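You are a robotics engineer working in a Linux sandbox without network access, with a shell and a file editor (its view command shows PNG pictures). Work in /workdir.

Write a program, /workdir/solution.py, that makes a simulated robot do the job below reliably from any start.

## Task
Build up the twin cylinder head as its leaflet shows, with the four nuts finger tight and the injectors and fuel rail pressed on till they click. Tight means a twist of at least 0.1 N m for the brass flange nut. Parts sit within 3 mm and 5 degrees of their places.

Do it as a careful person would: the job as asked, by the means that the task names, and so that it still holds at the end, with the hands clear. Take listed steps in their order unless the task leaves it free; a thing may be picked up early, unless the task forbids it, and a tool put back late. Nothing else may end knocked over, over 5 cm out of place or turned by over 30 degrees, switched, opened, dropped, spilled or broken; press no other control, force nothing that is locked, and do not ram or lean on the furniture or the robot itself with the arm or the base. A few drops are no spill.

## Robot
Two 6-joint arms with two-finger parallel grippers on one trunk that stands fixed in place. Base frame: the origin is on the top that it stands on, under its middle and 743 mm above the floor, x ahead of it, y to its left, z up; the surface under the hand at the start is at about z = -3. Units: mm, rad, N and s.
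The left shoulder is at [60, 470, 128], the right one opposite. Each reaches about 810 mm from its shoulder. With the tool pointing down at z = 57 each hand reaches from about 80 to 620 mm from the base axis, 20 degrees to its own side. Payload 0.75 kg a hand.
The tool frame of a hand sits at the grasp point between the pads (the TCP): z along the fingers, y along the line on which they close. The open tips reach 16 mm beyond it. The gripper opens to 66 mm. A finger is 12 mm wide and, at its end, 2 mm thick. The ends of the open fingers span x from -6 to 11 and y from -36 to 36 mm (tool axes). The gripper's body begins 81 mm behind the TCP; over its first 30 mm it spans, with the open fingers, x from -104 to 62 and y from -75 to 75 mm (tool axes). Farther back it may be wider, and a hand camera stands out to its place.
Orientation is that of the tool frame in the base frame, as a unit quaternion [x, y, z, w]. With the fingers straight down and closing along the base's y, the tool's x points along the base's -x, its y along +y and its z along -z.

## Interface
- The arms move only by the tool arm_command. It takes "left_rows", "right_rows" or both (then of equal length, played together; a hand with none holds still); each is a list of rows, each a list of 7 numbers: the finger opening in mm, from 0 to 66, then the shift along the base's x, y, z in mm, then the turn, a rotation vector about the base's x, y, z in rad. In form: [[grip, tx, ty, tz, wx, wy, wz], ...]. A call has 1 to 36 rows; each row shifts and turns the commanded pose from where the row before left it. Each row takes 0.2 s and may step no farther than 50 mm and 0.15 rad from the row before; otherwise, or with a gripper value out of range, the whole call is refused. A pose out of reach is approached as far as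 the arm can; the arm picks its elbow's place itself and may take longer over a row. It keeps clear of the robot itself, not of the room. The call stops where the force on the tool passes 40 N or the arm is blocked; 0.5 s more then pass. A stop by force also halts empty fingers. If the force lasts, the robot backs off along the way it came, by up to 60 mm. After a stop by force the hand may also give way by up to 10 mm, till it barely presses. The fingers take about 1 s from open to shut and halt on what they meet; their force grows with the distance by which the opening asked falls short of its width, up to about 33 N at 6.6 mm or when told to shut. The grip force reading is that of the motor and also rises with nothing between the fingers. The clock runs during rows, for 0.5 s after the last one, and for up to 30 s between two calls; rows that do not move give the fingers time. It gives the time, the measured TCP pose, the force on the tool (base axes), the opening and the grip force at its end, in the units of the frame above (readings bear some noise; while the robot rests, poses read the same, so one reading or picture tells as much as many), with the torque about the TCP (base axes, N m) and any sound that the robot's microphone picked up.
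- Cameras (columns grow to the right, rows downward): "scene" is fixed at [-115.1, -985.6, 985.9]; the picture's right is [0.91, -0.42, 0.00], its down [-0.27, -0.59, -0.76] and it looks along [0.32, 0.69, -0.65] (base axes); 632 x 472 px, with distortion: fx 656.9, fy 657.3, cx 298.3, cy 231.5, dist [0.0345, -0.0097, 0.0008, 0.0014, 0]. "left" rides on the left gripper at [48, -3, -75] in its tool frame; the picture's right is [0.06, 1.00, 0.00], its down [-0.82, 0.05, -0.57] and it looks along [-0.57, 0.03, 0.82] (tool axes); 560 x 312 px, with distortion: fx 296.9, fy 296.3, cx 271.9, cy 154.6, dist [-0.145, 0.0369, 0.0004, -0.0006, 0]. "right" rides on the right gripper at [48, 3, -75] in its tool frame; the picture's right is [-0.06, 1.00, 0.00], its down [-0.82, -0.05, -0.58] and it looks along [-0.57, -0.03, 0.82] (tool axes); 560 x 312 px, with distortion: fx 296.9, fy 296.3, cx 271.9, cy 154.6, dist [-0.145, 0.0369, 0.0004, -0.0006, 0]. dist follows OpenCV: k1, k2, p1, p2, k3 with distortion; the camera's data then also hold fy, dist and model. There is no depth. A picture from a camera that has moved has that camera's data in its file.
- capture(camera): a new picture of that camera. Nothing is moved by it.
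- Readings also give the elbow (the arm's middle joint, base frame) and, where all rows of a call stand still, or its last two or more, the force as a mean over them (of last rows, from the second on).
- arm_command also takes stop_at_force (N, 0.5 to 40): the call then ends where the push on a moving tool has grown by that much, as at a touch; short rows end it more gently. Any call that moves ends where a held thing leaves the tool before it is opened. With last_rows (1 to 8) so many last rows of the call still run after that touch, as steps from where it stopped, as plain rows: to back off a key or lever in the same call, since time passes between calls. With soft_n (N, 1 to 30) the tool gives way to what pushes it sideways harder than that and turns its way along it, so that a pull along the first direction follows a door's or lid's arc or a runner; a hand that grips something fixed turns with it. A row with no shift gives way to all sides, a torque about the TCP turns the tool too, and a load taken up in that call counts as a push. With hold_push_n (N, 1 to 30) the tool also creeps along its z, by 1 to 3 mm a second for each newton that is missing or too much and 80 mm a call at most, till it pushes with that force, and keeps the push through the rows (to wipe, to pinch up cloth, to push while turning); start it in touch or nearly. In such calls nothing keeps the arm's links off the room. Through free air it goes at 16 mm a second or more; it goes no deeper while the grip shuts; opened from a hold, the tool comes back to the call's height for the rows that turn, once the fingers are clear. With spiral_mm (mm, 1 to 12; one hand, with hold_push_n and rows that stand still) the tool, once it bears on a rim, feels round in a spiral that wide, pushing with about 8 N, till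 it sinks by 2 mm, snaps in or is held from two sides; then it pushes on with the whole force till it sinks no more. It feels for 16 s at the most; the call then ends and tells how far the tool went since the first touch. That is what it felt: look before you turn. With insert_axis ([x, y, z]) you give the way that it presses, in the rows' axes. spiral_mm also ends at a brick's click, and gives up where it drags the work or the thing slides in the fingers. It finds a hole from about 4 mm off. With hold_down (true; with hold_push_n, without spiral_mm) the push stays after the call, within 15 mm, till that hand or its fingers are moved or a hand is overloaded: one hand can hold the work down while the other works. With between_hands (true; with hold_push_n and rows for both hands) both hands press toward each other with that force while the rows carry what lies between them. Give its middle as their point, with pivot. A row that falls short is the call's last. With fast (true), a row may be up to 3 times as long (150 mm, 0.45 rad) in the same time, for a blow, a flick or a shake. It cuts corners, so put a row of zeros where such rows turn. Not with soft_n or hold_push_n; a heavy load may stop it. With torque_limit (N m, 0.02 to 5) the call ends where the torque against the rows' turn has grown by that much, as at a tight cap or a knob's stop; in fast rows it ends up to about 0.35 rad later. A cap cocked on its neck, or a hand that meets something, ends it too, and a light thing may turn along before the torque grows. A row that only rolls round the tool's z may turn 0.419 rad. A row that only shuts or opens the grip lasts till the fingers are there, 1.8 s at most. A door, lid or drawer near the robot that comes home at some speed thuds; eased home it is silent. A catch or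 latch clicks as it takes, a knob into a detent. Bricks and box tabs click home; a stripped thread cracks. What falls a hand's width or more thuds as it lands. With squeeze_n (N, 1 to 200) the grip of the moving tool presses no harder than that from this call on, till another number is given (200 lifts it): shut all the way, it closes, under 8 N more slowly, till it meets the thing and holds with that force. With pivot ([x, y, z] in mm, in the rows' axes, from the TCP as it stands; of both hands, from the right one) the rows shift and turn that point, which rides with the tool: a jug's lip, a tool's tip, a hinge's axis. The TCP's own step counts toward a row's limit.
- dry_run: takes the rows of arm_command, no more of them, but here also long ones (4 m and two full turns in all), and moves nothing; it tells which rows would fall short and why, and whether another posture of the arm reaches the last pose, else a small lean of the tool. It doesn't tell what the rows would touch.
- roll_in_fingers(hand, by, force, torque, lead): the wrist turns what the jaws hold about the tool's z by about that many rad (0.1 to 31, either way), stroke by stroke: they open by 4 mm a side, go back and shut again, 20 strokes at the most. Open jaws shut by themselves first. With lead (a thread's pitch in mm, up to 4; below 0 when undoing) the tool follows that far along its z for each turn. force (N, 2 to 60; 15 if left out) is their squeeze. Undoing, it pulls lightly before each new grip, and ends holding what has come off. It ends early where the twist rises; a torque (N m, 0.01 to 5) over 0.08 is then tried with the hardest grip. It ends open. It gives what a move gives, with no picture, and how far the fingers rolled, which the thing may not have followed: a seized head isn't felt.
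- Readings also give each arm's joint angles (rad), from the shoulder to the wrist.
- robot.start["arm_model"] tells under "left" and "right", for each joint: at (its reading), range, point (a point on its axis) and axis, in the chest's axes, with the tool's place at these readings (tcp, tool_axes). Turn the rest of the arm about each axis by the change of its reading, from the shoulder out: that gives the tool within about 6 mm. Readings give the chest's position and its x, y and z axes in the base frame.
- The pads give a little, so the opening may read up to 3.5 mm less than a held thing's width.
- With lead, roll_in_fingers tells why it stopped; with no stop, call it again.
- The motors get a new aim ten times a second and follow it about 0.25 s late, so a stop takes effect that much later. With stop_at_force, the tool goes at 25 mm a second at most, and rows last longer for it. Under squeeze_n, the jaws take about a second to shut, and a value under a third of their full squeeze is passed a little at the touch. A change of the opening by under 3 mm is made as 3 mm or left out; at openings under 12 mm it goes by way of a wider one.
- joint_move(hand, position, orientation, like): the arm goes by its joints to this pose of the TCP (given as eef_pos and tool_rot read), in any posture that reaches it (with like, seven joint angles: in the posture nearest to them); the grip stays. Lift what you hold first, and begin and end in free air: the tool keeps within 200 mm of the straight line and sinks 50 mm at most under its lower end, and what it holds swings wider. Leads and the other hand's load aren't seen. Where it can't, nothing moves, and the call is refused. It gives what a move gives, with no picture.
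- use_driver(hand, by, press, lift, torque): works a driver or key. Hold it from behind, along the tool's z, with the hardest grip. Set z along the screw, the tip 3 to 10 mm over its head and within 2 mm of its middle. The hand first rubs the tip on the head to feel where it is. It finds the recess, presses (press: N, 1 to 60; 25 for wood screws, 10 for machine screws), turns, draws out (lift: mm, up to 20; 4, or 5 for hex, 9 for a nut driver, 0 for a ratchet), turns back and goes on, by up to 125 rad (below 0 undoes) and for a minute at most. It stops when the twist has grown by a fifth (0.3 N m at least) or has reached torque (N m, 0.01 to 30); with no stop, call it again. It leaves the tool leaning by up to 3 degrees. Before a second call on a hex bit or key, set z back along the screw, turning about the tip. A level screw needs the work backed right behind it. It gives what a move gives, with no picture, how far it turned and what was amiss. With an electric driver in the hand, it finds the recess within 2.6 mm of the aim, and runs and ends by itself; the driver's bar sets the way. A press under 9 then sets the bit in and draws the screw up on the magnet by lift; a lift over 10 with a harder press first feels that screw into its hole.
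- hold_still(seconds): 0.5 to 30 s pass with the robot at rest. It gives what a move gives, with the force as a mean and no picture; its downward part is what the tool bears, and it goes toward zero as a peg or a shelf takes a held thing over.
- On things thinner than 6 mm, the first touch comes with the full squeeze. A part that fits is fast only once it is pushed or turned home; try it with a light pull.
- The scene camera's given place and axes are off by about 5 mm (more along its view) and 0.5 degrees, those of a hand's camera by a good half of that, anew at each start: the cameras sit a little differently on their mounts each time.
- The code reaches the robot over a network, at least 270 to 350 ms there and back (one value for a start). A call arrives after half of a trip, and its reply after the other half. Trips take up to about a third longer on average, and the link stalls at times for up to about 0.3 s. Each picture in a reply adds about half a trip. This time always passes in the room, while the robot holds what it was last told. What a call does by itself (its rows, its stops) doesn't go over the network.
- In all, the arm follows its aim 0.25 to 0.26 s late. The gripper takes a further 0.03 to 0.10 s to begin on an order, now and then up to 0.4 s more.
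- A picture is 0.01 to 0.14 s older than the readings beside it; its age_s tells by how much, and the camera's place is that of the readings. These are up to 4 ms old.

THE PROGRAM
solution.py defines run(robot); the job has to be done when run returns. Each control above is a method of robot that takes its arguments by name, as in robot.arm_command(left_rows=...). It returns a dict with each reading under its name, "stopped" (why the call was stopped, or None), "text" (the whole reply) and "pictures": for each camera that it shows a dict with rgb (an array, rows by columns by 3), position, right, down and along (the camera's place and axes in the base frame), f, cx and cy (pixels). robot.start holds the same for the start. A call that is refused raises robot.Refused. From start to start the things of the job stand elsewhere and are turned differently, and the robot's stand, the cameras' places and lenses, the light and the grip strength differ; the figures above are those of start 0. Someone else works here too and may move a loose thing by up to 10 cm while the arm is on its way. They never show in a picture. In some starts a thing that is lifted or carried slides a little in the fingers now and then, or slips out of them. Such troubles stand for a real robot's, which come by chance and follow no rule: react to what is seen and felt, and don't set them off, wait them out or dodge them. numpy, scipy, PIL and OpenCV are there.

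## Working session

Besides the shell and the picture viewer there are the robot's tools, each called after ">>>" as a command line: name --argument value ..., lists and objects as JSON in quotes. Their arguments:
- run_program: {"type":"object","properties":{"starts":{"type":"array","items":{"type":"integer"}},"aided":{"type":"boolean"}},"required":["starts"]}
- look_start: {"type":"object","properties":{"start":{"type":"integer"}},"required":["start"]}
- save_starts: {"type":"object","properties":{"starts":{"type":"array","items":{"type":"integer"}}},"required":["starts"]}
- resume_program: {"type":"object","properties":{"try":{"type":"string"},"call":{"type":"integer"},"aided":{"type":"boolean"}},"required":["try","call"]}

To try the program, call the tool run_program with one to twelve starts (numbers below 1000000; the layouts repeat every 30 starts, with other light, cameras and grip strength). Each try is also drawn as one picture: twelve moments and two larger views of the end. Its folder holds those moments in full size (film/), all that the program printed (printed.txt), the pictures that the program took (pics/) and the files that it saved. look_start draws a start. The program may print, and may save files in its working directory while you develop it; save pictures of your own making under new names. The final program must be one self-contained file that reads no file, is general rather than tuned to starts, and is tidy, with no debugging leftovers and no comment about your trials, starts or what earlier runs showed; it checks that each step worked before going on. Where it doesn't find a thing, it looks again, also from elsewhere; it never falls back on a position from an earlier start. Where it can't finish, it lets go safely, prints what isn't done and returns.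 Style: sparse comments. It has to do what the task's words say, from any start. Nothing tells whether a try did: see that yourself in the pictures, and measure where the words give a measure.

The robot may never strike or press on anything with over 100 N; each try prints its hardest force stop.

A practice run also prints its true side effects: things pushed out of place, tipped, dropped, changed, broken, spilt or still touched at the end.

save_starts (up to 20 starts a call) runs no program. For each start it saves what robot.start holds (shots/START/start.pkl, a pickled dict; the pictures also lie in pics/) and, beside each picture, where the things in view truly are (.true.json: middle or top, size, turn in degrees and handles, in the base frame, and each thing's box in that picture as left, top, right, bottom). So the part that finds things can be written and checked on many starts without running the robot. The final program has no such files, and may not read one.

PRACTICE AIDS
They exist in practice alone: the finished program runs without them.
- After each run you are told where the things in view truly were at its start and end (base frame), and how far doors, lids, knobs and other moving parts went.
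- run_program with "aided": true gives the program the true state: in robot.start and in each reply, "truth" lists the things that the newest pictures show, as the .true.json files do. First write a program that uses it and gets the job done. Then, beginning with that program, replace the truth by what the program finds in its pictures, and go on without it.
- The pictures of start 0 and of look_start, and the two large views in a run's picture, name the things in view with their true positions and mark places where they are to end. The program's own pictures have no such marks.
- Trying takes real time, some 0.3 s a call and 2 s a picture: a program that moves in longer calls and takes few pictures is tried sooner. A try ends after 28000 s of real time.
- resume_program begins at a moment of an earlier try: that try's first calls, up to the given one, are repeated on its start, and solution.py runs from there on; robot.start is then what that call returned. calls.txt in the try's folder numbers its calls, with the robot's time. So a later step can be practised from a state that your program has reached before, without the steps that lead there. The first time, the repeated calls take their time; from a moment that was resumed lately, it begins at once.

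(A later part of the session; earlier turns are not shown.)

```bash
cd /workdir; cat src/f_find.py src/g_room.py
```

```text
# ---------------------------------------------------------------- finding parts

ROOM_LOW, ROOM_HIGH, CELL = np.array([-60.0, -760.0]), np.array([844.0, 760.0]), 2.0
ROOM_XY = np.stack(np.meshgrid(*(np.arange(a, b, CELL) for a, b in zip(ROOM_LOW, ROOM_HIGH)), indexing="ij"), -1)


def mosaic(pictures, tone, z, doubt=1e-3):
    """Plan of a tone at the level z, mostly from the steepest views of each spot."""
    xs, ys = (np.arange(a + 1.5 * CELL, b, 4 * CELL) for a, b in zip(ROOM_LOW, ROOM_HIGH))
    points = grid(xs, ys, [z]).reshape(len(xs), len(ys), 3)
    total, count = 0.0, doubt
    for picture in pictures:
        coarse = np.dstack([picture.project(points), unit(picture.eye - points)[..., 2] ** 4])
        u, v, weight = cv2.split(cv2.resize(coarse.astype(np.float32), None, fx=4, fy=4))
        total = total + weight * cv2.remap(picture.tones[tone], u, v, cv2.INTER_LINEAR) / 255
        count = count + weight * cv2.remap(picture.clear, u, v, cv2.INTER_NEAREST)
    return total / count


def grow(image, mm):
    cells = 2 * int(round(mm / CELL)) + 1
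    return cv2.dilate(image, cv2.getStructuringElement(cv2.MORPH_ELLIPSE, (cells, cells)))


def cells(points):
    index = np.rint((np.clip(points[..., :2], ROOM_LOW, ROOM_HIGH - CELL) - ROOM_LOW) / CELL).astype(np.int32)
    return index[..., 0], index[..., 1]


def peaks(plan, apart, allowed):
    """The cells that top all round them, the highest first."""
    return sorted(zip(*np.nonzero((plan >= grow(plan, apart)) & allowed)), key=lambda cell: -plan[cell])


def stamp(heights, shape, pose):
    """Raise a height map to the top of a shape."""
    rows, columns = cells(apply(pose, shape.corners))
    box = np.s_[rows.min():rows.max() + 1, columns.min():columns.max() + 1]
    top = shape.heights(pose, ROOM_XY[box].reshape(-1, 2))
    heights[box] = np.maximum(heights[box], top.reshape(heights[box].shape))


def footprint(points, half):
    patch = np.zeros((2 * half + 1,) * 2, np.float32)
    patch[tuple((points[:, :2] / CELL + half).round().astype(int).T)] = 1
    return cv2.morphologyEx(patch, cv2.MORPH_CLOSE, np.ones((5, 5)))


def likeness(shape, pictures, pose):
    return np.mean([agreement(shape, picture, pose) for picture in pictures])


def best_of(fits):
    return max(fits, key=lambda fit: fit[0])


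def locate(kind, pictures, poses, reach, spread=None, keep=2):
    """Likeness and pose of the best fit near any of these poses."""
    fits = []
    for pose in search(kind.shape, pictures, poses, reach, [EX, EY], keep):
        for _ in range(2):
            pose = refine(kind.shape, pictures, pose, kind.freedom(pose, spread))
        fits.append((likeness(kind.shape, pictures, pose), pose))
    return best_of(fits)


def locate_tumbled(kind, pictures, pose, reach):
    """The same near a pose, however the part is turned."""
    shape, middle, random = kind.shape, shift(*kind.shape.middle), np.random.default_rng(0)
    levers = np.array([norm(np.delete(shape.corners - shape.middle, axis, 1)).max() for axis in range(3)])
    poses, turns = [pose], Rotation.random(int(30 * shape.radius), random).as_rotvec()
    for keep, rough in (32, 2), (16, 1.4), (8, 1):
        poses += [pose @ middle @ spin(way) @ inv(middle) for pose in poses for way in turns]
        poses = search(shape, pictures, poses, reach * keep / 32, np.diag([1, 1, 2]), keep, rough)
        turns = random.normal(0, 2.5 * rough / levers, (16, 3))
    poses.append(pose)
    for _ in range(2):
        poses = [refine(shape, pictures, pose, leeway(np.r_[3, 3, 3, 3 / levers], pose[:3, :3])) for pose in poses]
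    return best_of((likeness(shape, pictures, pose), pose) for pose in poses)


def locate_fallen(kind, pictures, pose, bench):
    """The same for a part that has fallen: at rest on the bench, unless it is plainly better seen otherwise."""
    spot, count = shift(*apply(pose, kind.shape.middle)[:2], bench), int(1.5 * kind.shape.radius) + 6
    yaws = np.array([spot @ turn(2, 2 * np.pi * i / count) for i in range(count)])
    rested = best_of(locate(kind, pictures, yaws @ rest, 20) for rest in kind.rests)
    tumbled = locate_tumbled(kind, pictures, pose, 20)
    score, pose = tumbled if tumbled[0] > 1.25 * rested[0] else rested
    return score, kind.right_way_up(pictures, kind.orient(pictures, pose))


def locate_seated(kind, pictures, seat):
    """The same for a part on its seat, unless it is plainly better seen over it, square or cocked."""
    middle, tilt = shift(*kind.shape.middle), 4 / kind.shape.radius
    cocked = [np.eye(4)] + [middle @ spin(way) @ inv(middle) for way in ring(tilt, 6 if tilt > 0.15 else 4)]
    spread = (0.6, 0.6, 2, max(kind.lying[3], 0.03), 0.03, 0.05)
    yaws = np.arange(36 if isinstance(kind, Injector) else 1) * np.pi / 18
    low = locate(kind, pictures, [shift(z=z) @ seat @ turn(2, yaw) for z in (0, 2) for yaw in yaws], 1.5, spread)
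    raised = [shift(z=z) @ seat @ T for z in np.arange(4, kind.entry + 3, 2) for T in cocked]
    high = locate(kind, pictures, raised, 2.5, spread, 4)
    score, pose = high if high[0] > 1.15 * low[0] else low
    return score, kind.polish(pictures, pose)


def locate_gripped(shape, picture, pose):
    """The pose of a part on which the fingers have just closed."""
    axes = picture.tool[:3, :3]
    along = unit(np.cross(axes[:, 1], EZ))
    freedom = np.c_[leeway((.25, .5, .25, .03, .005, .02), axes), np.r_[1.5 * along, 0, 0, 0]]
    fits = [refine(shape, [picture], shift(*distance * along) @ pose, freedom) for distance in (0, -1.5, 1.5)]
    return fits[np.argmax([crispness(shape, picture, fit) for fit in fits] * np.array([1.1, 1, 1]))]


def locate_held(shape, picture, pose, sag):
    """The same pose again, unless the part has plainly slid (down, or along sag in tool axes) or even pivoted."""
    axes, tip = picture.tool[:3, :3], picture.tool @ shift(TIP_X, 0, TIP_Z - 4)
    tight = leeway((.25, .25, .25, .005, .005, .005), axes)
    ways = np.array([sag, -axes[2]]) * [1, 0, 1] @ axes.T
    sliding = np.c_[tight * [3, 1, 3, 1, 1, 1], 2 * np.c_[ways, 0 * ways].T]
    pivoting = np.c_[sliding, 0.03 * np.r_[np.cross(axes[:, 1], apply(pose, shape.middle) - tip[:3, 3]), axes[:, 1]]]
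    angles = both(*np.arange(0, 0.25 + shape.radius / 800, 2.3 / max(shape.radius, 30)))
    pivoted = [tip @ turn(1, angle) @ inv(tip) @ pose for angle in angles]
    fits = [(crispness(shape, picture, refine(shape, [picture], pose, tight, (2, 2))), pose)]
    for poses, freedom, doubt in ([pose], sliding, 0.12), (pivoted, pivoting, 0.17):
        for start in search(shape, [picture], poses, 10, ways, 3) + [pose]:
            fit = refine(shape, [picture], start, freedom)
            angle = norm(between(pose, fit)[3:])
            fits.append((crispness(shape, picture, fit) - doubt - 20 * angle / max(shape.radius, 50), fit))
    return best_of(fits)[1]


class Survey:
    """Pictures of the bench, and what can be found in them."""

    def __init__(self, head, pictures):
        self.head, self.pictures, self.casting = head, pictures, head_shape(head.size)
        self.bare = (mosaic(pictures, MAT, head.bench) > 0.3).astype(np.uint8)
        self.cradle = self.find_cradle()
        self.on_mat = cv2.blur(self.bare.astype(np.float32), (45, 45)) > 0.08
        self.on_mat[cells(apply(self.cradle, grid(np.arange(-140, 140), np.arange(-100, 100), [0])))] = True
        self.on_mat[norm(ROOM_XY) < 46] = False  # the trunk's foot
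        self.on_mat[cells(apply(head.pose, head.size * grid(np.arange(-99, 66), np.arange(-129, 130), [0])))] = False

    def find_cradle(self):
        """The camshaft's cradle, which is bolted down square to the head, off its gear end."""
        outline = np.vstack([grid(np.linspace(-117, 117, 24), both(31), [0]), grid(both(117), both(0, 10, 20), [0])])
        outward = 5 * np.trunc(outline / [117, 31, 1])
        spots = grid(np.arange(-100, 100, CELL), np.arange(170, 330, CELL), [-DECK_HEIGHT * self.head.size])
        outer, inner = (self.bare[cells(apply(self.head.pose, spots[:, None] + outline * self.head.size + step))].mean(1)
                        for step in (2 * outward, -outward))
        return self.head.pose @ shift(*spots[outer - inner > (outer - inner).max() - 0.08].mean(0))

    def guesses(self, kind, rest):
        """Places and turns at which a patch of the part's tone has its outline."""
        faces = kind.shape.faces
        upward = faces[:, 3:6] @ rest[2, :3] > (0.6 if kind.tone == STEEL else 0.1)
        top = apply(rest, faces[upward & (faces[:, 6] == kind.tone), :3])
        plan = mosaic(self.pictures, kind.tone, self.head.bench + top[:, 2].mean())
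        half, steps = int((kind.shape.radius + 14) / CELL), int(kind.shape.radius / 2) + 1
        best, yaws = np.zeros_like(plan), np.zeros_like(plan)
        for yaw in np.arange(steps) * 2 * np.pi / steps:
            body = footprint(apply(turn(2, yaw) @ rest, faces[:, :3]), half)
            window = grow(body, kind.surround) / grow(body, kind.surround).sum()
            patch = cv2.blur(footprint(apply(turn(2, yaw), top), half), (3, 3))
            patch -= (patch * window).sum()
            spread = cv2.filter2D(plan ** 2, -1, window) - cv2.filter2D(plan, -1, window) ** 2
            response = cv2.filter2D(plan, -1, patch * window) / np.sqrt((spread + 0.01) * (patch ** 2 * window).sum())
            response *= 1 - cv2.filter2D(self.bare, cv2.CV_32F, body / body.sum())
            yaws[response > best] = yaw
            best = np.maximum(best, response)
        return [shift(*ROOM_XY[peak], self.head.bench) @ turn(2, yaws[peak])
                for peak in peaks(best, 8 + kind.shape.radius / 10, (best > 0.15) & self.on_mat)[:8]]

    def unhidden(self, points, eye):
        """Which of these points the head doesn't hide."""
        back = inv(self.head.pose)
        return self.casting.unhidden(apply(back, points + 2 * EZ), apply(back, eye))

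    def witnesses(self, shape, pose, least=0.3):
        """The pictures with the fullest, nearest and steepest view of a shape."""
        points = apply(pose, shape.specks)
        middle, merits = points.mean(0), []
        for picture in self.pictures:
            seen = picture.sees(points)
            if seen.any():
                seen &= self.unhidden(points, picture.eye)
            merits.append(seen.mean() ** 4 * (picture.eye[2] - middle[2]) ** 2 / norm(picture.eye - middle) ** 3)
        return [self.pictures[i] for i in np.argsort(merits)[::-1][:3] if merits[i] > least * max(merits)]

    def fit(self, kind, poses, reach):
        """The best fit near any of these poses, with its likeness in the two pictures that show it best."""
        fits = [locate(kind, [view], poses, reach) for view in self.witnesses(kind.shape, poses[0])] or [(0, poses[0])]
        fits.sort(key=lambda fit: -fit[0])
        return np.mean([score for score, _ in fits[:2]]), fits[0][1]

    def find(self, kind, rests):
        """Likeness and pose of all on the mat that looks like this sort of part."""
        found, shape = [], kind.shape
        yaws = (np.array([[0], [np.pi]]) + np.array([0, -1, 1]) * 5 / shape.radius).ravel()
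        fits = [self.fit(kind, [guess @ turn(2, yaw) @ rest for yaw in yaws], max(10, shape.radius / 2.3))
                for rest in rests for guess in self.guesses(kind, rest)]
        for score, pose in sorted(fits, key=lambda fit: -fit[0]):
            if score > 0.1 and all(norm(apply(pose - other, shape.middle)) > 14 for _, other in found):
                found.append((score, pose))
        return [(score, kind.orient(self.witnesses(shape, pose), pose)) for score, pose in found]

    def find_tumbled(self, kind):
        """The same for what lies anyhow and on anything, where the pictures agree that something has changed."""
        levels, radius, found = self.head.bench + np.arange(8, 150, 10), kind.shape.radius, []
        plans = np.array([cv2.blur(mosaic(self.pictures, ANY, z, 0.4), (5, 5)) ** 3 for z in levels])
        layers, rows, columns = cloud = np.nonzero(plans > 0.01)
        points, weights = np.c_[ROOM_XY[rows, columns], levels[layers]], plans[cloud]
        density = cv2.GaussianBlur(plans.max(0), (0, 0), min(radius / 6, 8))
        for peak in peaks(density, 1.3 * radius, density > max(0.2 * density.max(), 0.02))[:3]:
            point = ROOM_XY[peak]
            for _ in range(6):
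                point = np.average(points, 0, weights * (norm(points[:, :2] - point[:2]) < radius + 8) + 1e-9)
            pose = shift(*point - kind.shape.middle)
            pictures = self.witnesses(kind.shape, pose, 0.02)
            if len(pictures) > 1:
                found.append(locate_tumbled(kind, pictures, pose, 14 + radius / 4))
        return found


# ---------------------------------------------------------------- keeping clear, and planning moves

HOVER, NEAR, PLAY = 55.0, 22.0, 6.0
BLOCKED, RESTAGING = 60.0, 7.0
BODY = np.vstack([grid(both(8, 25), np.linspace(-75, 75, 10), [-81, -110]), grid([44, 62], both(10), [-72, -95]),
                  grid(np.linspace(-92, -41, 4), both(9, 26), [-88]), grid([-118], both(9, 26), [-112, -131, -150]),
                  grid(np.linspace(-104, -41, 5), both(26), [-108, -129, -150]),
                  grid(np.linspace(-40, 30, 5), both(38), [-135, -160]), grid([30], both(0, 19), [-135, -160]),
                  ring(42, 12, -185), ring(42, 12, -225)])
Move = collections.namedtuple("Move", "cost arm grip approach source target seats")
Approach = collections.namedtuple("Approach", "play aside skew cost")
# Where room is short, the fingers open less, or one passes close by the part, or they turn it as they close.
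APPROACHES = [Approach(PLAY, 0, 0, 0), Approach(3, 0, 0, 8), Approach(4, 3.4, 0, 10), Approach(4, -3.4, 0, 10),
              Approach(19, 0, 0.55, 10), Approach(19, 0, -0.55, 10)]


def finger_points(gap):
    corners = finger_sections(gap)[:4]
    corners = np.concatenate([np.linspace(*corners[:2], 5), np.linspace(*corners[1:3], 3)[1:], corners[3:]])
    points = np.concatenate([corners, (corners[:, :2] + corners[:, 2:]) / 2], 1).reshape(-1, 3)
    return np.vstack([points, points * [1, -1, 1]])


def scatter(poses, points):
    return points @ poses[:, :3, :3].transpose(0, 2, 1) + poses[:, None, :3, 3]


class Part:
    def __init__(self, kind, pose, fallen=False):
        self.kind, self.pose, self.fallen = kind, pose, fallen
        self.seat, self.done = None, False  # the seat that it is in, and whether it is fast there
        self.clicks = 0  # how many had been heard before it was set in

    @property
    def middle(self):
        return apply(self.pose, self.kind.shape.middle)

    def turned(self, yaw):
        return shift(*self.middle) @ turn(2, yaw) @ shift(*-self.middle) @ self.pose


def solids_of(parts):
    return [apply(part.pose, solid) for part in parts for solid in part.kind.shape.solids]


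class Room:
    """Height maps: of what is surely there, and of what may be there as no picture shows the mat behind it."""

    def __init__(self, survey, parts, shoulders):
        self.bench, self.bare, self.shoulders = survey.head.bench, survey.bare, np.array(shoulders)
        self.carved = self.carve(survey.pictures)
        self.fixed = np.full(self.bare.shape, self.bench, np.float32)
        stamp(self.fixed, survey.casting, survey.head.pose)
        stamp(self.fixed, cradle_shape(survey.head.size), survey.cradle)
        stand = Stand(survey.head.size)
        for score, pose in survey.find(stand, stand.rests):
            if score > stand.enough:
                stamp(self.fixed, stand.shape, pose)
        for radius, height in (47, 60), (22, 600):
            self.fixed[norm(ROOM_XY) < radius] = height
        for shoulder in shoulders:
            self.fixed[(np.abs(ROOM_XY - shoulder[:2] + [20, 0]) < [130, 110]).all(2)] = self.bench + 2
            for radius, height in (95, 25), (72, 85), (55, 400):
                self.fixed[norm(ROOM_XY - shoulder[:2]) < radius] = height
        self.bulky = self.bench
        self.update(parts)
        self.carved[(grow(self.sure, 10) > self.bench + 1) & (self.carved < 70)] = self.bench
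        self.carved[grow(self.fixed, 14) > self.bench + 1] = self.bench
        self.bulky = grow(-grow(-self.carved, 30), 24) - 45
        self.update(parts)

    def carve(self, pictures):
        spots = ROOM_XY[::2, ::2].reshape(-1, 2)
        heights = np.where(self.bare[::2, ::2].ravel(), 0, 300).astype(np.float32)
        for level, picture in itertools.product((12, 25, 40, 60, 85, 115, 150, 200, 250), pictures):
            unsure = np.flatnonzero(heights > level)
            above = picture.eye[2] - self.bench
            if above > level + 20:
                behind = picture.eye[:2] + (spots[unsure] - picture.eye[:2]) * above / (above - level)
                mat = sample(picture.tones[MAT], picture.project(np.c_[behind, np.full(len(behind), self.bench)]))
                heights[unsure[(mat > 250) & (self.bare[cells(behind)] > 0)]] = level
        heights = heights.reshape(self.bare[::2, ::2].shape).repeat(2, 0).repeat(2, 1)
        # Tall things are stands that lean back from their front foot.
        x = ROOM_XY[..., 0]
        behind_foot = x - np.maximum.accumulate(np.where(self.bare, x, -np.inf), 0)
        return (self.bench + np.minimum(heights, np.maximum(45, 3 * behind_foot))).astype(np.float32)

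    def update(self, parts):
        self.sure = self.fixed.copy()
        for part in parts:
            stamp(self.sure, part.kind.shape, part.pose)
        maybe = np.maximum(self.sure, self.carved)
        firm = np.maximum(self.sure, self.bulky)
        self.maybe, self.near = maybe, grow(maybe, 14)
        self.finger_limits = [(firm + 0.5, BLOCKED), (grow(firm, 2), 5), (grow(firm, 4), 2), (grow(maybe, 2), 1),
                              (grow(maybe, 8), 0.5)]
        self.body_limits = [(grow(firm, 6) + 3, BLOCKED), (maybe, 10), (self.near + 8, 3), (grow(maybe, 30) + 16, 0.7)]

    def taken(self, points):
        """The share of these points that lie where something else is known to be."""
        return np.mean(self.maybe[cells(points)] > points[:, 2].min() + 3)

    @staticmethod
    def crowding(poses, points, limits):
        """A cost for each pose that grows as these points come near anything."""
        points = scatter(poses.astype(np.float32), points.astype(np.float32))
        at, z = np.ravel_multi_index(cells(points), limits[0][0].shape), points[..., 2].copy()
        return sum(cost * (z < heights.take(at)).sum(1) ** 0.25 for heights, cost in limits)

    def air_costs(self, poses, load):
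        """The same for poses in the air, with the fingers and what they hold kept as clear as the hand's body."""
        return self.crowding(poses, BODY, self.body_limits) + self.crowding(poses, load, self.body_limits)

    def way_cost(self, poses, load):
        return np.mean([self.air_costs(part, load).sum() for part in np.linspace(poses[:-1], poses[1:], 4)[1:]])

    def stages(self, kind, near):
        """Poses at which a part can be put down for a while: close to it, between the arms and before each."""
        spots = grid(np.arange(100, 500, 25), np.arange(-400, 401, 25))
        spots = spots[norm(spots[:, None] - self.shoulders[:, :2]).min(1) > 210]
        taken = (grow(1 - self.bare, 14) > 0) | (self.near > self.bench + 1)
        stages = []
        for rest in kind.rests[kind.raised_rests:]:
            span = 2 * np.pi / (kind.symmetry if abs(rest[2, 2]) > 0.9 else 1)
            for yaw in np.arange(0, span - 0.01, np.pi / 6):
                poses = np.tile(shift(z=self.bench) @ turn(2, yaw) @ rest, (len(spots), 1, 1))
                poses[:, :2, 3] += spots
                poses = poses[~taken[cells(scatter(poses, kind.shape.specks))].any(1)]
                for anchor in [near[:2], *grid([110, 160], both(0, 50, 100)), *grid([230, 330, 430], both(220, 330))]:
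                    stages += list(poses[np.argsort(norm(poses[:, :2, 3] - anchor))[:1]])
        return stages

    def teetering(self, kind, stage, angle):
        middle = shift(*kind.shape.middle)
        pose = stage @ middle @ turn(kind.long_axis, angle) @ inv(middle)
        return shift(z=self.bench - apply(pose, kind.shape.corners)[:, 2].min()) @ pose

    def grasp_costs(self, arms, kind, poses, rise, play=PLAY, aside=0.0):
        """The costs of setting a part down at each pose and of taking it up there, by arm, grip, pose and twin."""
        costs = np.full((2, len(arms), len(kind.grips), len(poses) * len(kind.twins)), np.inf)
        turned = (np.array(poses)[:, None] @ kind.twins).reshape(-1, 4, 4)
        for g, grip in enumerate(kind.grips):
            tools = turned @ grip.pose
            some = np.flatnonzero(tools[:, 2, 3] - 85 * tools[:, 2, 2] > self.bench + 30)
            some = some[tools[some, 2, 2] < 0.2]
            if not len(some):
                continue
            tools = tools[some]
            withdrawn = tools.copy()
            withdrawn[:, :2, 3] -= NEAR * tools[:, :2, 2]
            passed = np.concatenate([tools, shift(z=rise) @ tools, withdrawn])
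            strains = np.array([arm.kin.strain(passed).reshape(3, -1).max(0) for arm in arms])
            reached = strains.min(0) < np.inf
            if not reached.any():
                continue
            some, tools = some[reached], tools[reached]
            backed, fingers = tools @ shift(z=-HOVER), finger_points(min(grip.width + 2 * play, OPEN)) + aside * EY
            cost = np.maximum(*(self.crowding(T, BODY, self.body_limits) for T in (tools, backed)))
            cost = np.where(cost < BLOCKED, cost, np.inf) + self.crowding(tools, fingers, self.finger_limits)
            cost += grip.cost + 2.5 * np.arccos(np.clip(-tools[:, 2, 2], -1, 1))
            for a, (arm, strain) in enumerate(zip(arms, strains[:, reached])):
                costs[:, a, g, some] = cost + strain + np.outer((20, 40), arm.kin.overload(tools, kind.weight))
        return costs.reshape(2, len(arms), len(kind.grips), len(poses), -1)

    def pick_costs(self, arms, part, approach, failures):
        """The costs of taking a part up from where it lies, by arm, grip and twin."""
        kind, pose = part.kind, part.turned(approach.skew)
        costs = self.grasp_costs(arms, kind, [pose], 30, approach.play, approach.aside)[1, :, :, 0] + approach.cost
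        tools = np.array([pose @ kind.twins @ grip.pose for grip in kind.grips])
        for a, g, t in np.argwhere((costs < np.inf) & (norm(self.shoulders - part.middle) < 280)[:, None, None]):
            kin = arms[a].kin
            costs[a, g, t] += max(kin.hemmed(kin.solve(tools[g, t] @ shift(z=-back), 1)) for back in (0, NEAR, HOVER))
        for move in failures:
            unlike = (((tools - move.source @ move.grip.pose) / [0.6, 0.6, 0.6, 40]) ** 2).sum((2, 3))
            costs[arms.index(move.arm)] += 4 * np.exp(-unlike)
            costs[:, [grip.width == move.grip.width for grip in kind.grips]] += 2.5
        return costs

    def plan(self, arms, part, goals, perches, failures):
        """The first move of the best way to bring a part to one of the goals, regripping it where needed."""
        kind = part.kind
        approaches = np.array([self.pick_costs(arms, part, way, failures) for way in APPROACHES[:kind.approaches]])
        picks = approaches.min(0)
        places = self.grasp_costs(arms, kind, goals, kind.entry - kind.release + 6, kind.play)[0]
        places[:, [not grip.seats for grip in kind.grips]] = np.inf
        targets, ahead = list(goals), np.zeros(len(goals))
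        # A tappet that has cocked in its bore is first stood on the bench, which squares it.
        cocked = isinstance(kind, Tappet) and part.pose[2, 3] > self.bench + 40
        if cocked or (picks.min(2) + places.min((2, 3))).min() > picks.min() + places.min() + RESTAGING:
            stages = self.stages(kind, part.middle) + perches
            tilted = [self.teetering(kind, stage, angle) for angle in kind.teeters for stage in stages if part.fallen]
            drops, takes = self.grasp_costs(arms, kind, stages + tilted, 30)
            places, takes = np.concatenate([places, drops], 2), takes[:, :, :len(stages)].min(3)
            detour = np.array([RESTAGING + norm(stage[:3, 3] - part.middle) / 500 for stage in stages + tilted])
            detour[len(stages):] += RESTAGING
            targets, ahead = targets + stages + tilted, np.r_[ahead, detour + np.inf]
            for _ in range(4):
                onward = (takes + (places.min(3) + ahead).min(2, keepdims=True)).min((0, 1))
                ahead[len(goals):] = np.resize(onward, len(detour)) + detour
        ahead[:len(goals)] += BLOCKED * cocked
        total = picks.min(2)[..., None] + places.min(3) + ahead
        a, g, t = np.unravel_index(total.argmin(), total.shape)
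        twin = picks[a, g].argmin()
        approach = APPROACHES[approaches[:, a, g, twin].argmin()]
        return Move(total.min(), arms[a], kind.grips[g], approach, part.turned(approach.skew) @ kind.twins[twin],
                    targets[t] @ kind.twins[places[a, g, t].argmin()], t < len(goals))
```

```bash
cd /workdir; cat src/e_parts.py; cat dev/wrap.py dev/ck.py dev/tplan.py
```

```text
# ---------------------------------------------------------------- the parts

Grip = collections.namedtuple("Grip", "pose width cost seats shallow")
QUARTER = np.pi / 2
PLATE_Z, CAM_HEIGHT, STUD_TOP, STUD_X, PEDESTAL_Y = -67.0, 28.7, 55.0, 23.1, 94.0
PORT_X, PORT_Y, PORT_Z = MARKS[-1]
BORES = (-58.9, -21.0, 21.0, 58.9)


def rod(radius, start, end, sides=24):
    return apply(turn(1, QUARTER), lathe((radius, start), (radius, end), sides=sides))


def both(*values):
    return sorted({sign * value for value in values for sign in (1, -1)})


def block(x, y, z, chamfer):
    """Corners of a box with these half sizes and all its edges chamfered."""
    return np.vstack([grid(*[both(half) for half in np.array([x, y, z]) - chamfer * (1 - way)]) for way in np.eye(3)])


def head_shape(size):
    solids = [grid(both(49.4), both(111), [PLATE_Z, 0]), grid([-95.4, -49], both(69), [PLATE_Z, PORT_Z]),
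              grid([-103, 69], both(133), [-DECK_HEIGHT, PLATE_Z])]
    for y in both(PEDESTAL_Y):
        solids.append(grid(both(31), [y - 8.3, y + 8.3], [0, CAM_HEIGHT]))
        solids += [lathe((4, CAM_HEIGHT), (4, STUD_TOP), sides=8) + [x, y, 0] for x in both(STUD_X)]
    return Shape(size, [(solid, STEEL) for solid in solids], spacing=8)


def cradle_shape(size):
    vees = [grid([x - 6, x + 6], both(24), [0, 44]) for x in both(PEDESTAL_Y)]
    return Shape(size, [(solid, STEEL) for solid in [grid(both(117), both(31), [0, 3])] + vees], spacing=8)


class Kind:
    """What a sort of part looks like, how it may lie, how it is held and where it goes."""
    name, tone, symmetry, long_axis = "", STEEL, 1, 0
    enough, enough_seated = 0.3, 0.2  # likeness from which a fit is believed
    surround = 8.0  # width of the band round it that lacks its tone
    raised_rests, usual_rests = 0, 1  # how many of its rests are off the bench, and how many are common
    lying = (4, 4, 1, 0.007, 0.007, 0.1)  # how far a guess of its pose may be off: along, across, up, and about these
    entry = release = 0.0  # heights over its seat at which it meets the head, and is let go
    weight = 0.0
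    approaches = 4  # how many of the ways of coming at it may be used
    play = 3.0  # how far each finger opens to let it go
    tries = 4  # at setting it in, before it is put down and gripped anew
    stir, stir_above = (5.0, 4.5), 0.0  # the push down and aside that frees it, if caught so high over its place
    teeters = ()  # tilts about its long axis from which it falls onto the nearest rest
    askew = 0.12  # turn from its seat, as measured, at which it is set in anew

    def __init__(self, size):
        self.size = size
        self.entry, self.release, self.weight = size * self.entry, size * self.release, size ** 3 * self.weight
        self.twins = np.array([turn(2, 2 * np.pi * i / self.symmetry) for i in range(self.symmetry)])
        self.shape, self.seats, self.rests, self.grips = None, [], [], []

    def freedom(self, pose, spread=None):
        way = pose[:3, self.long_axis]
        return leeway(spread or self.lying, turn(2, np.arctan2(way[1], way[0]))[:3, :3])

    def polish(self, pictures, pose):
        """Improve a fitted pose by what is peculiar to the sort."""
        return pose

    def orient(self, pictures, pose):
        """Tell apart the ways of lying that look much alike."""
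        return pose

    def right_way_up(self, pictures, pose):
        """The same for what only a fall brings about, and only close pictures show."""
        return pose

    def rolled(self, pictures, pose, focus, trust, spread):
        """The pose turned a little about the long axis, so that the edges in focus fit best."""
        angles = np.linspace(-2, 2, 41)
        merits = np.array([sum(crispness(self.shape, picture, pose @ turn(self.long_axis, spread * angle), focus)
                               for picture in pictures) for angle in angles])
        return pose @ turn(self.long_axis, spread * np.average(angles, weights=np.exp(trust * merits - angles ** 2 / 2)))

    def add_rest(self, turned, gap=0.0):
        middle, low = apply(turned, self.shape.middle), apply(turned, self.shape.corners)[:, 2].min()
        self.rests.append(shift(-middle[0], -middle[1], gap * self.size - low) @ turned)

    def add_seat(self, x, y, z, yaw=0.0):
        self.seats.append(shift(*(self.size * np.array([x, y, z]))) @ turn(2, yaw))

    def add_grips(self, point, width, depth, leans, yaw=0.0, sway=0.0, cost=0.0, seats=False, offset=TIP_X):
        """Grips with the fingertips reaching depth beyond a point, leaned about the line on which they close."""
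        base = shift(*(self.size * np.array(point))) @ turn(2, yaw) @ turn(0, sway)
        for lean, flip in itertools.product(leans, (0, np.pi)):
            pose = base @ turn(1, lean) @ DOWN @ turn(2, flip) @ shift(-offset, 0, depth - TIP_Z)
            self.grips.append(Grip(pose, width * self.size, cost, seats, depth < 0))


class Stand(Kind):
    """The bolted block with two holes, which is only to be kept clear of."""
    enough = 0.5

    def __init__(self, size):
        super().__init__(size)
        holes = [(shift(x, 0, 17.5), 7.3) for x in both(28.5)]
        self.shape = Shape(size, [(grid(both(50), both(17.3), [0, 17.5]), STEEL)], holes, 4)
        self.add_rest(np.eye(4))


class Tappet(Kind):
    name, symmetry, enough, entry, release = "tappet", 24, 0.4, 16.0, 5.5
    tries, lying = 2, (4, 4, 1, 0.007, 0.007, 0.02)

    def __init__(self, size):
        super().__init__(size)
        self.shape = Shape(size, [(lathe((15.85, 0), (15.85, 25.5)), STEEL)], spacing=2.5, rings=[(shift(z=26), 12.7)])
        for tilt in 0, QUARTER, np.pi:
            self.add_rest(turn(1, tilt))
        for y in BORES:
            self.add_seat(0, y, -16)
        self.add_grips((0, 0, 18), 31.7, 5, (0, 0.2, 0.4, 0.6), seats=True)
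        self.add_grips((0, 0, 14), 31.7, 5, QUARTER * np.array([0.5, 1, 1.5, 2]))

    def right_way_up(self, pictures, pose):
        flip = shift(*2 * self.shape.middle) @ DOWN
        facing = max(pose, pose @ flip, key=lambda end: max(apply(inv(end), picture.eye)[2] for picture in pictures))
        shim = max(crispness(self.shape, picture, facing, lambda points: norm(points[:, :2]) < 14 * self.size)
                   for picture in pictures)
        return facing if shim > 0.06 else facing @ flip


class Camshaft(Kind):
    name, surround, entry, release = "camshaft", 0.0, 16.0, -1.0
    raised_rests, usual_rests, lying = 1, 2, (4, 4, 3, 0.2, 0.03, 0.05)
    weight, approaches, play, askew, stir_above = 5.0, 2, 8.0, 0.07, 7.0

    def __init__(self, size):
        super().__init__(size)
        solids = [(rod(10.45, -125, 116.3), DARK), (rod(31.5, -140.2, -124.6), DARK),
                  (rod(15.8, -108.7, -104.4), STEEL), (rod(12.5, -104.4, -84.2), STEEL),
                  (rod(15.8, -84.2, -80.2), STEEL), (rod(12.5, 85, 108.1), STEEL)]
        for x, nose in zip(BORES, (-0.89, 0.89, -1.51, 1.51)):
            lobe = np.vstack([rod(15.75, x - 6.85, x + 6.85), rod(6.45, x - 6.85, x + 6.85) + 17 * EZ])
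            solids.append((apply(turn(0, nose), lobe), STEEL))
        self.shape = Shape(size, solids, spacing=4)
        self.add_rest(np.eye(4), 8)
        for roll in 0, 0.55, -0.7, 2.75, -2.55:
            self.add_rest(turn(1, 0.078) @ turn(0, roll))
        self.add_seat(0, 0, CAM_HEIGHT, -QUARTER)
        # Pinched across two lobes, with the fingertips on the shaft, it hangs in balance; by one lobe, it may droop.
        for lean in np.arange(-20, 22) * 0.15:
            self.add_grips((-40, 0, 0), 51.6, -10.45 * size, [lean], QUARTER, seats=abs(lean) < 0.8)
        for (x, side), sway in itertools.product(zip(BORES, (-1, 1)), (0.38, 0.62)):
            self.add_grips((x, 0, 0), 32, 8, both(0, 0.25, 0.5), sway=side * sway, cost=10 * size ** 8, seats=True)

    def orient(self, pictures, pose):
        def on_lobe(points):
            return (abs(points[:, 0]) < 70 * self.size) & (norm(points[:, 1:]) > 14 * self.size)

        poses = [pose @ turn(0, roll) for roll in np.arange(36) * np.pi / 18]
        merits = [sum(crispness(self.shape, picture, rolled, on_lobe) for picture in pictures) for rolled in poses]
        return poses[np.argmax(merits)] if max(merits) > 1.1 * merits[0] else pose

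    def polish(self, pictures, pose):
        return self.rolled(pictures, pose, lambda points: abs(norm(points[:, 1:]) / self.size - 21) < 4.5, 60, 0.2)


class Cap(Kind):
    name, symmetry, enough, entry, release = "cap", 2, 0.45, STUD_TOP - CAM_HEIGHT, 10.0
    approaches, teeters = 6, both(0.5)

    def __init__(self, size):
        super().__init__(size)
        end = lathe((8.95, 0), (8.95, 18.7))
        holes = [(shift(x) @ face, 4.55) for x in both(STUD_X) for face in (shift(z=18.7), DOWN)]
        holes += [(turn(0, side) @ shift(z=8.95), 12.3) for side in both(QUARTER)]
        self.shape = Shape(size, [(np.vstack([end + 23 * EX, end - 23 * EX]), STEEL)], holes, 2.5)
        for tilt in 0, QUARTER, np.pi:
            self.add_rest(turn(0, tilt))
        for y in both(PEDESTAL_Y):
            self.add_seat(0, y, CAM_HEIGHT)
        for sway in both(0, 0.15, 0.3):
            self.add_grips((0, 0, 14), 17.9, 6, (0, 0.2, 0.4), sway=sway, cost=12 * abs(sway), seats=abs(sway) < 0.2)
            self.add_grips((0, 0, 14), 17.9, 6, (0.6, 0.8), sway=sway, cost=4 * abs(sway))
        for x, side, sway in grid(both(19), (1, 2, 3), both(0.3)):
            point = apply(shift(x, 0, 9.3) @ turn(0, side * QUARTER), 7 * EZ)
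            self.add_grips(point, 18.3, 5, (0, 0.3), sway=side * QUARTER + sway, cost=4)


class Nut(Kind):
    name, tone, symmetry, enough, entry, release = "nut", BRASS, 6, 0.24, 7.6, 7.6
    approaches = 6

    def __init__(self, size):
        super().__init__(size)
        solids = [(lathe((8.45, 0), (8.45, 1.2)), BRASS), (lathe((7.3, 1.2), (7.3, 12.7), sides=6), BRASS)]
        self.shape = Shape(size, solids, [(shift(z=12.7), 4.45), (DOWN, 4.45)], 1.2)
        for tilt in 0, 1.77, np.pi:
            self.add_rest(turn(0, tilt))
        for y, x in itertools.product(both(PEDESTAL_Y), both(STUD_X)):
            self.add_seat(x, y, CAM_HEIGHT + 18.7)
        self.add_grips((0, 0, 9), 12.7, 4.5, [0], seats=True, offset=0)
        self.add_grips((0, 0, 9), 12.7, 3, (0.3, 0.55, 0.785))
        self.add_grips((0, 0, 8), 15, 2, (0.785, 1.0, 1.77), np.pi / 6, cost=4)
        self.add_grips((0, 0, 2), 16.5, 2.5, (2.4, 2.6), np.pi / 6, cost=4)


class Injector(Kind):
    name, tone, long_axis, enough, entry, release = "injector", GREEN, 2, 0.22, 16.0, 2.0
    usual_rests, stir, askew, lying = 2, (10.0, 1.5), 0.09, (4, 4, 1.5, 0.015, 0.015, 0.1)

    def __init__(self, size):
        super().__init__(size)
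        seals = [(lathe((6.75, z - 0.9), (6.75, z + 0.9)), DARK) for z in (7, 60.9)]
        self.shape = Shape(size, [(lathe((9.7, 15.8), (10.6, 17.2), (10.6, 44.3), (8.05, 52)), GREEN),
                                  (lathe((5.15, 0), (6.6, 2), (6.6, 64.3), (5.15, 66.3)), STEEL),
                                  (grid([5, 19], both(5.45), [35.9, 47.7]), DARK)] + seals, spacing=2.5)
        for roll in both(QUARTER):
            self.add_rest(turn(1, QUARTER) @ turn(2, roll))
        self.add_rest(turn(1, 1.22))
        for y in both(PORT_Y):
            self.add_seat(PORT_X, y, PORT_Z - 16, np.pi)
        self.add_grips((4.2, 0, 41.5), 29.6, 6, both(0, 0.25), QUARTER, seats=True)
        for skew in both(0, 0.15, 0.3):
            self.add_grips((4.2, 0, 41.5), 29.6, 6, both(0.8, 0.95, 1.15, 1.35, QUARTER, 1.9, 2.2), QUARTER + skew,
                           cost=3 * abs(skew))
            self.add_grips((0, 0, 23), 21.2, 5.5, both(1.35, QUARTER, 1.9, 2.2), QUARTER + skew, cost=1)
            self.add_grips((0, 0, 58), 13.2, 5, both(0.95, 1.25, QUARTER), QUARTER + skew, cost=5)
        for yaw in both(0, 0.7):
            self.add_grips((0, 0, 27), 21.2, 5.5, (-0.8, -1.15, -QUARTER, -2.0, -2.4), yaw, cost=6)
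            self.add_grips((0, 0, 22), 21.2, 5.5, (QUARTER, 2.0, 2.4), yaw, cost=6)

    def on_connector(self, points):
        return points[:, 0] > 11.5 * self.size

    def polish(self, pictures, pose):
        return self.rolled(pictures, pose, self.on_connector, 20, 0.12) if pose[2, 2] > 0.95 else pose

    def orient(self, pictures, pose):
        def merit(fit):
            connector = [crispness(self.shape, picture, fit, self.on_connector) for picture in pictures]
            return likeness(self.shape, pictures, fit) * (0.3 + np.mean(connector)) * (1.15 if fit is pose else 1)

        if 0.2 < abs(pose[2, 2]) < 0.8:
            return pose
        waist = shift(z=32 * self.size)
        turns = [[waist @ turn(axis, np.pi) @ inv(waist)] for axis in range(3)]
        if abs(pose[2, 2]) > 0.8:
            turns = [[turn(2, yaw) for yaw in sector] for sector in np.arange(24).reshape(6, 4) * np.pi / 12]
        return max([pose] + [locate(self, pictures, pose @ np.array(some), 5)[1] for some in turns], key=merit)


class Rail(Kind):
    name, tone, symmetry, enough_seated, entry, release = "fuel rail", RED, 2, 0.4, 12.0, 2.0
    teeters = both(0.55)

    def __init__(self, size):
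        super().__init__(size)
        cups = [(lathe((11, -19.8), (11, -7)) + x * EX, RED) for x in both(PORT_Y)]
        self.shape = Shape(size, [(block(61.8, 9, 8.1, 2.6), RED), (rod(6.5, -70.2, 70.2, 6), BRASS)] + cups,
                           [(shift(x, 0, -19.8) @ DOWN, 7.3) for x in both(PORT_Y)], 3.5)
        for tilt in 1.69, 0, np.pi:
            self.add_rest(turn(0, tilt))
        self.add_seat(PORT_X, 0, 22.5, QUARTER)
        for sway in both(0, 0.12, 0.24, 0.36):
            cost = 8 * abs(sway)
            self.add_grips((0, 0, 0), 16, 4.5, both(0, 0.25, 0.5, 0.7), sway=sway - QUARTER, cost=cost, seats=not sway)
            self.add_grips((0, 0, 0), 18, 5, (0, 0.3, 0.6), sway=sway, cost=cost, seats=not sway)
            self.add_grips((0, 0, 0), 18, 0, (0, 0.3), sway=sway + np.pi, cost=cost)


import pickle, time, traceback, sys, os, io, glob
np.set_printoptions(precision=2,suppress=True,linewidth=200)
_dev=open('dev.txt','w')
LOG=[]; TRUTH={}; T0=time.time(); NOW=[0]; JOB=[None]; RB=[None]; CK={}; WORLD=[None]
def D(*a):
    print(f'[{len(LOG)-1} t={NOW[0]:.0f} r={time.time()-T0:.0f}]',*[round(float(x),2) if isinstance(x,(float,np.floating)) else x for x in a],file=_dev,flush=True)
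def TAG(tag,**k): LOG[-1][3].update(tag=tag,**k)
def freeze(obj,shared):
    ids={id(v):k for k,v in shared.items()}
    class P(pickle.Pickler):
        def persistent_id(s,o):
            if isinstance(o,type) and globals().get(o.__name__) is o: return 'c'+o.__name__
            return ids.get(id(o))
    b=io.BytesIO(); P(b).dump(obj); return b.getvalue()
def thaw(data,shared):
    class U(pickle.Unpickler):
        def persistent_load(s,k): return shared[k] if k in shared else globals()[k[1:]]
    return U(io.BytesIO(data)).load()
def snapshot(j):
    return dict(world=WORLD[0],arms=[{k:np.copy(v) if isinstance(v,np.ndarray) else v for k,v in a.__dict__.items() if k not in('robot','kin','last')} for a in j.arms],arm=j.arms.index(j.arm),
        rest=freeze({k:v for k,v in j.__dict__.items() if k not in('robot','arms','arm','head','kinds','survey','room')},shared_of(j)))
def shared_of(j): return {**{f'k{i}':k for i,k in enumerate(j.kinds)},**{f'a{i}':a for i,a in enumerate(j.arms)}}
def key(r): return np.r_[r['left_joint angles'],r['right_joint angles']]
def restore(robot):
    """The job as it was after the call that robot.start comes from, or None at a true start."""
    if robot.start.get('t',0)<1: return None
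    best=[]
    for f in sorted(glob.glob('/workdir/runs/*/ckpt.pkl')):
        for n,c in pickle.load(open(f,'rb')).items(): best.append((abs(c['t']-robot.start['t'])*.01+np.abs(c['key']-key(robot.start)).sum(),len(best),f,n,c))
        best=[min(best)] if best else []
    d,_,f,n,c=best[0]; LOG[:0]=[None]*n; D('RESUMED',f,n,d)
    j=Job.__new__(Job); j.robot=robot; w=thaw(open(c['world'],'rb').read(),{}); WORLD[0]=c['world']
    j.head=w['head']; j.arms=[Arm.__new__(Arm) for _ in range(2)]
    for a,s,k in zip(j.arms,c['arms'],w['kins']): a.__dict__.update(s); a.robot=robot; a.kin=k; clicks=a.clicks; a.note(robot.start); a.clicks=clicks
    j.arm=j.arms[c['arm']]; j.survey=Survey(j.head,w['pictures']); j.kinds=[k(j.head.size) for k in (Tappet,Camshaft,Cap,Nut,Injector,Rail)]
    j.parts=thaw(w['parts'],shared_of(j)); j.phantoms=[]; j.failures=[]; JOB[0]=j; RB[0]=robot; j.room=None
    j.map_room()
    j.__dict__.update(thaw(c['rest'],shared_of(j)))
    return j
class Proxy:
    def __init__(s,robot):
        s._r=robot; s.start=robot.start; s.Refused=robot.Refused; s.truth=robot.start.get('truth'); s.reply=robot.start
        LOG.append(('start',{},s.pack(robot.start),{}))
    def pack(s,r):
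        r=dict(r); r['pictures']={c:{**p,'rgb':cv2.imencode('.png',p['rgb'][...,::-1])[1]} for c,p in r.get('pictures',{}).items()}; return r
    def __getattr__(s,n):
        def f(**k):
            if WORLD[0] and 'left_joint angles' in s.reply: CK[len(LOG)-1]=dict(snapshot(JOB[0]),t=s.reply['t'],key=key(s.reply))
            r=s.reply=getattr(s._r,n)(**k)
            LOG.append((n,k,s.pack(r),{})); NOW[0]=r.get('t',NOW[0]); s.truth=r.get('truth')
            ex={a:b for a,b in r.items() if not a.startswith(('left_','right_','chest','left joints','right joints','stopped in')) and a not in('t','text','truth','pictures','taken','stops so far') and b is not None}
            if ex and 'torque grew' not in str(ex): D('  !',str(ex).replace('; the commanded pose is now the measured one','')[:190])
            return r
        return f
def keep_world(j):
    os.makedirs('/workdir/cache/w',exist_ok=True); WORLD[0]=f'/workdir/cache/w/{int(time.time())}_{os.getpid()}.pkl'
    open(WORLD[0],'wb').write(freeze(dict(head=j.head,kins=[a.kin for a in j.arms],pictures=j.survey.pictures,parts=freeze(j.parts,shared_of(j))),{})); D('world',WORLD[0])
def guarded(fn,robot):
    try: fn(Proxy(robot))
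    except Exception: D(traceback.format_exc()); print(traceback.format_exc()[-400:])
    D('end cpu',time.process_time())
    pickle.dump(LOG,open('log.pkl','wb')); pickle.dump(CK,open('ckpt.pkl','wb'))
# offline: job_at('041_start154',call)
import sys; sys.path.insert(0,'/workdir/dev')
import sol,io,time,pickle
from rp import *
def thaw(data,shared):
    class U(pickle.Unpickler):
        def persistent_load(s,k): return shared[k] if k in shared else getattr(sol,k[1:])
    return U(io.BytesIO(data)).load()
_W={}; sol.Approach.__new__.__defaults__=(0,)
def job_at(run,n):
    if run not in _W:
        _W.clear(); CK=pickle.load(open(f'/workdir/runs/{run}/ckpt.pkl','rb')); c=next(iter(CK.values()))
        j=Job.__new__(Job); w=thaw(open(c['world'],'rb').read(),{}); j.head=w['head']; j.arms=[Arm.__new__(Arm) for _ in range(2)]
        for a,k in zip(j.arms,w['kins']): a.kin=k
        j.survey=Survey(j.head,w['pictures']); j.kinds=[k(j.head.size) for k in (Tappet,Camshaft,Cap,Nut,Injector,Rail)]
        sh={**{f'k{i}':k for i,k in enumerate(j.kinds)},**{f'a{i}':a for i,a in enumerate(j.arms)}}
        j.parts=thaw(w['parts'],sh); j.phantoms=[]; j.failures=[]; j.room=None; j.map_room(); _W[run]=CK,j,sh
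    CK,j,sh=_W[run]; c=CK[min(k for k in CK if k>=n)]
    for a,s in zip(j.arms,c['arms']): a.__dict__.update(s)
    j.arm=j.arms[c['arm']]; j.__dict__.update(thaw(c['rest'],sh)); j.room.update(j.parts); return j
def parts(j,name=''):
    for p in j.parts:
        if name in p.kind.name: print(' ',p.kind.name,p.middle.round(),'z-axis',p.pose[:3,2],'x up',p.pose[2,0].round(2),'seat' if p.seat is not None else '')
def truths(L,n,name):
    tr=next(L[i][2]['truth'] for i in range(n,0,-1) if L[i] and any(name in t['name'] for t in L[i][2].get('truth') or []))
    for t in tr:
        if name in t['name']: print('  true',t['centre'],'tilt',t['tilt'],'yaw',t['yaw'])
from off import *
import time
KINDS=[Tappet,Camshaft,Cap,Nut,Injector,Rail]
def world(s):
    f=f'/tmp/world{s}.pkl'
    arms,head,pics,truth=quick(s); arms=list(arms.values()); sv=Survey(head,[p for p in pics if p.tag in('start','survey','cal')]); kinds=[K(head.size) for K in KINDS]
    if not os.path.exists(f):
        pickle.dump([sv.find(k,k.rests[:2 if isinstance(k,(Camshaft,Injector)) else 1]) for k in kinds],open(f,'wb'))
    F=pickle.load(open(f,'rb')); parts=[Part(k,T) for k,x in zip(kinds,F) for _,T in x[:len(k.seats)]]
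    return arms,head,sv,kinds,parts,F,Room(sv,parts,[a.kin.shoulder for a in arms])
def job_of(s):
    arms,head,sv,kinds,parts,F,room=world(s); j=Job.__new__(Job)
    j.arms,j.arm,j.head,j.kinds,j.parts,j.survey,j.room=arms,arms[0],head,kinds,parts,sv,room; j.failures=[]; return j
if __name__=='__main__':
  for s in eval(sys.argv[1]):
    j=job_of(s); t0=time.time(); out=[]
    for k in j.kinds:
        o=[k.name[:3]]; side=sum(p.middle[1] for p in j.parts if p.kind is k)
        for seat in sorted(k.seats,key=lambda seat:side*seat[1,3]):
            G=j.head.pose@seat; txt=''
            if len(sys.argv)>2 and k.name[:3] not in sys.argv[2:]:
                p=next(p for p in j.parts if p.kind is k and p.seat is None); p.pose=p.seat=G; continue
            for it in range(4):
                try: p,m=j.choose(k,G)
                except Setback as e: txt+='X'; break
                txt+=m.arm.hand[0].upper()+f'{m.cost:.0f}'; j.arm=m.arm; txt+='' if m.approach.play==6 else f'<g{[g is m.grip for g in k.grips].index(True)} {m.approach.aside} {m.approach.skew}>'
                if k.weight: txt+=f'(g{[g is m.grip for g in k.grips].index(True)} T{11+m.arm.kin.overload(m.source@m.grip.pose,k.weight):.1f}/{11+m.arm.kin.overload(m.target@m.grip.pose,k.weight):.1f}'+(')' if m.seats else f' to {m.target[0,3]:.0f},{m.target[1,3]:.0f})')
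                p.pose=m.target
                if m.seats: break
            p.pose=p.seat=G; o.append(txt)
        if len(o)>1: out.append(' '.join(o))
    print(s,' | '.join(out),f'{time.time()-t0:.0f}s',flush=True)
```

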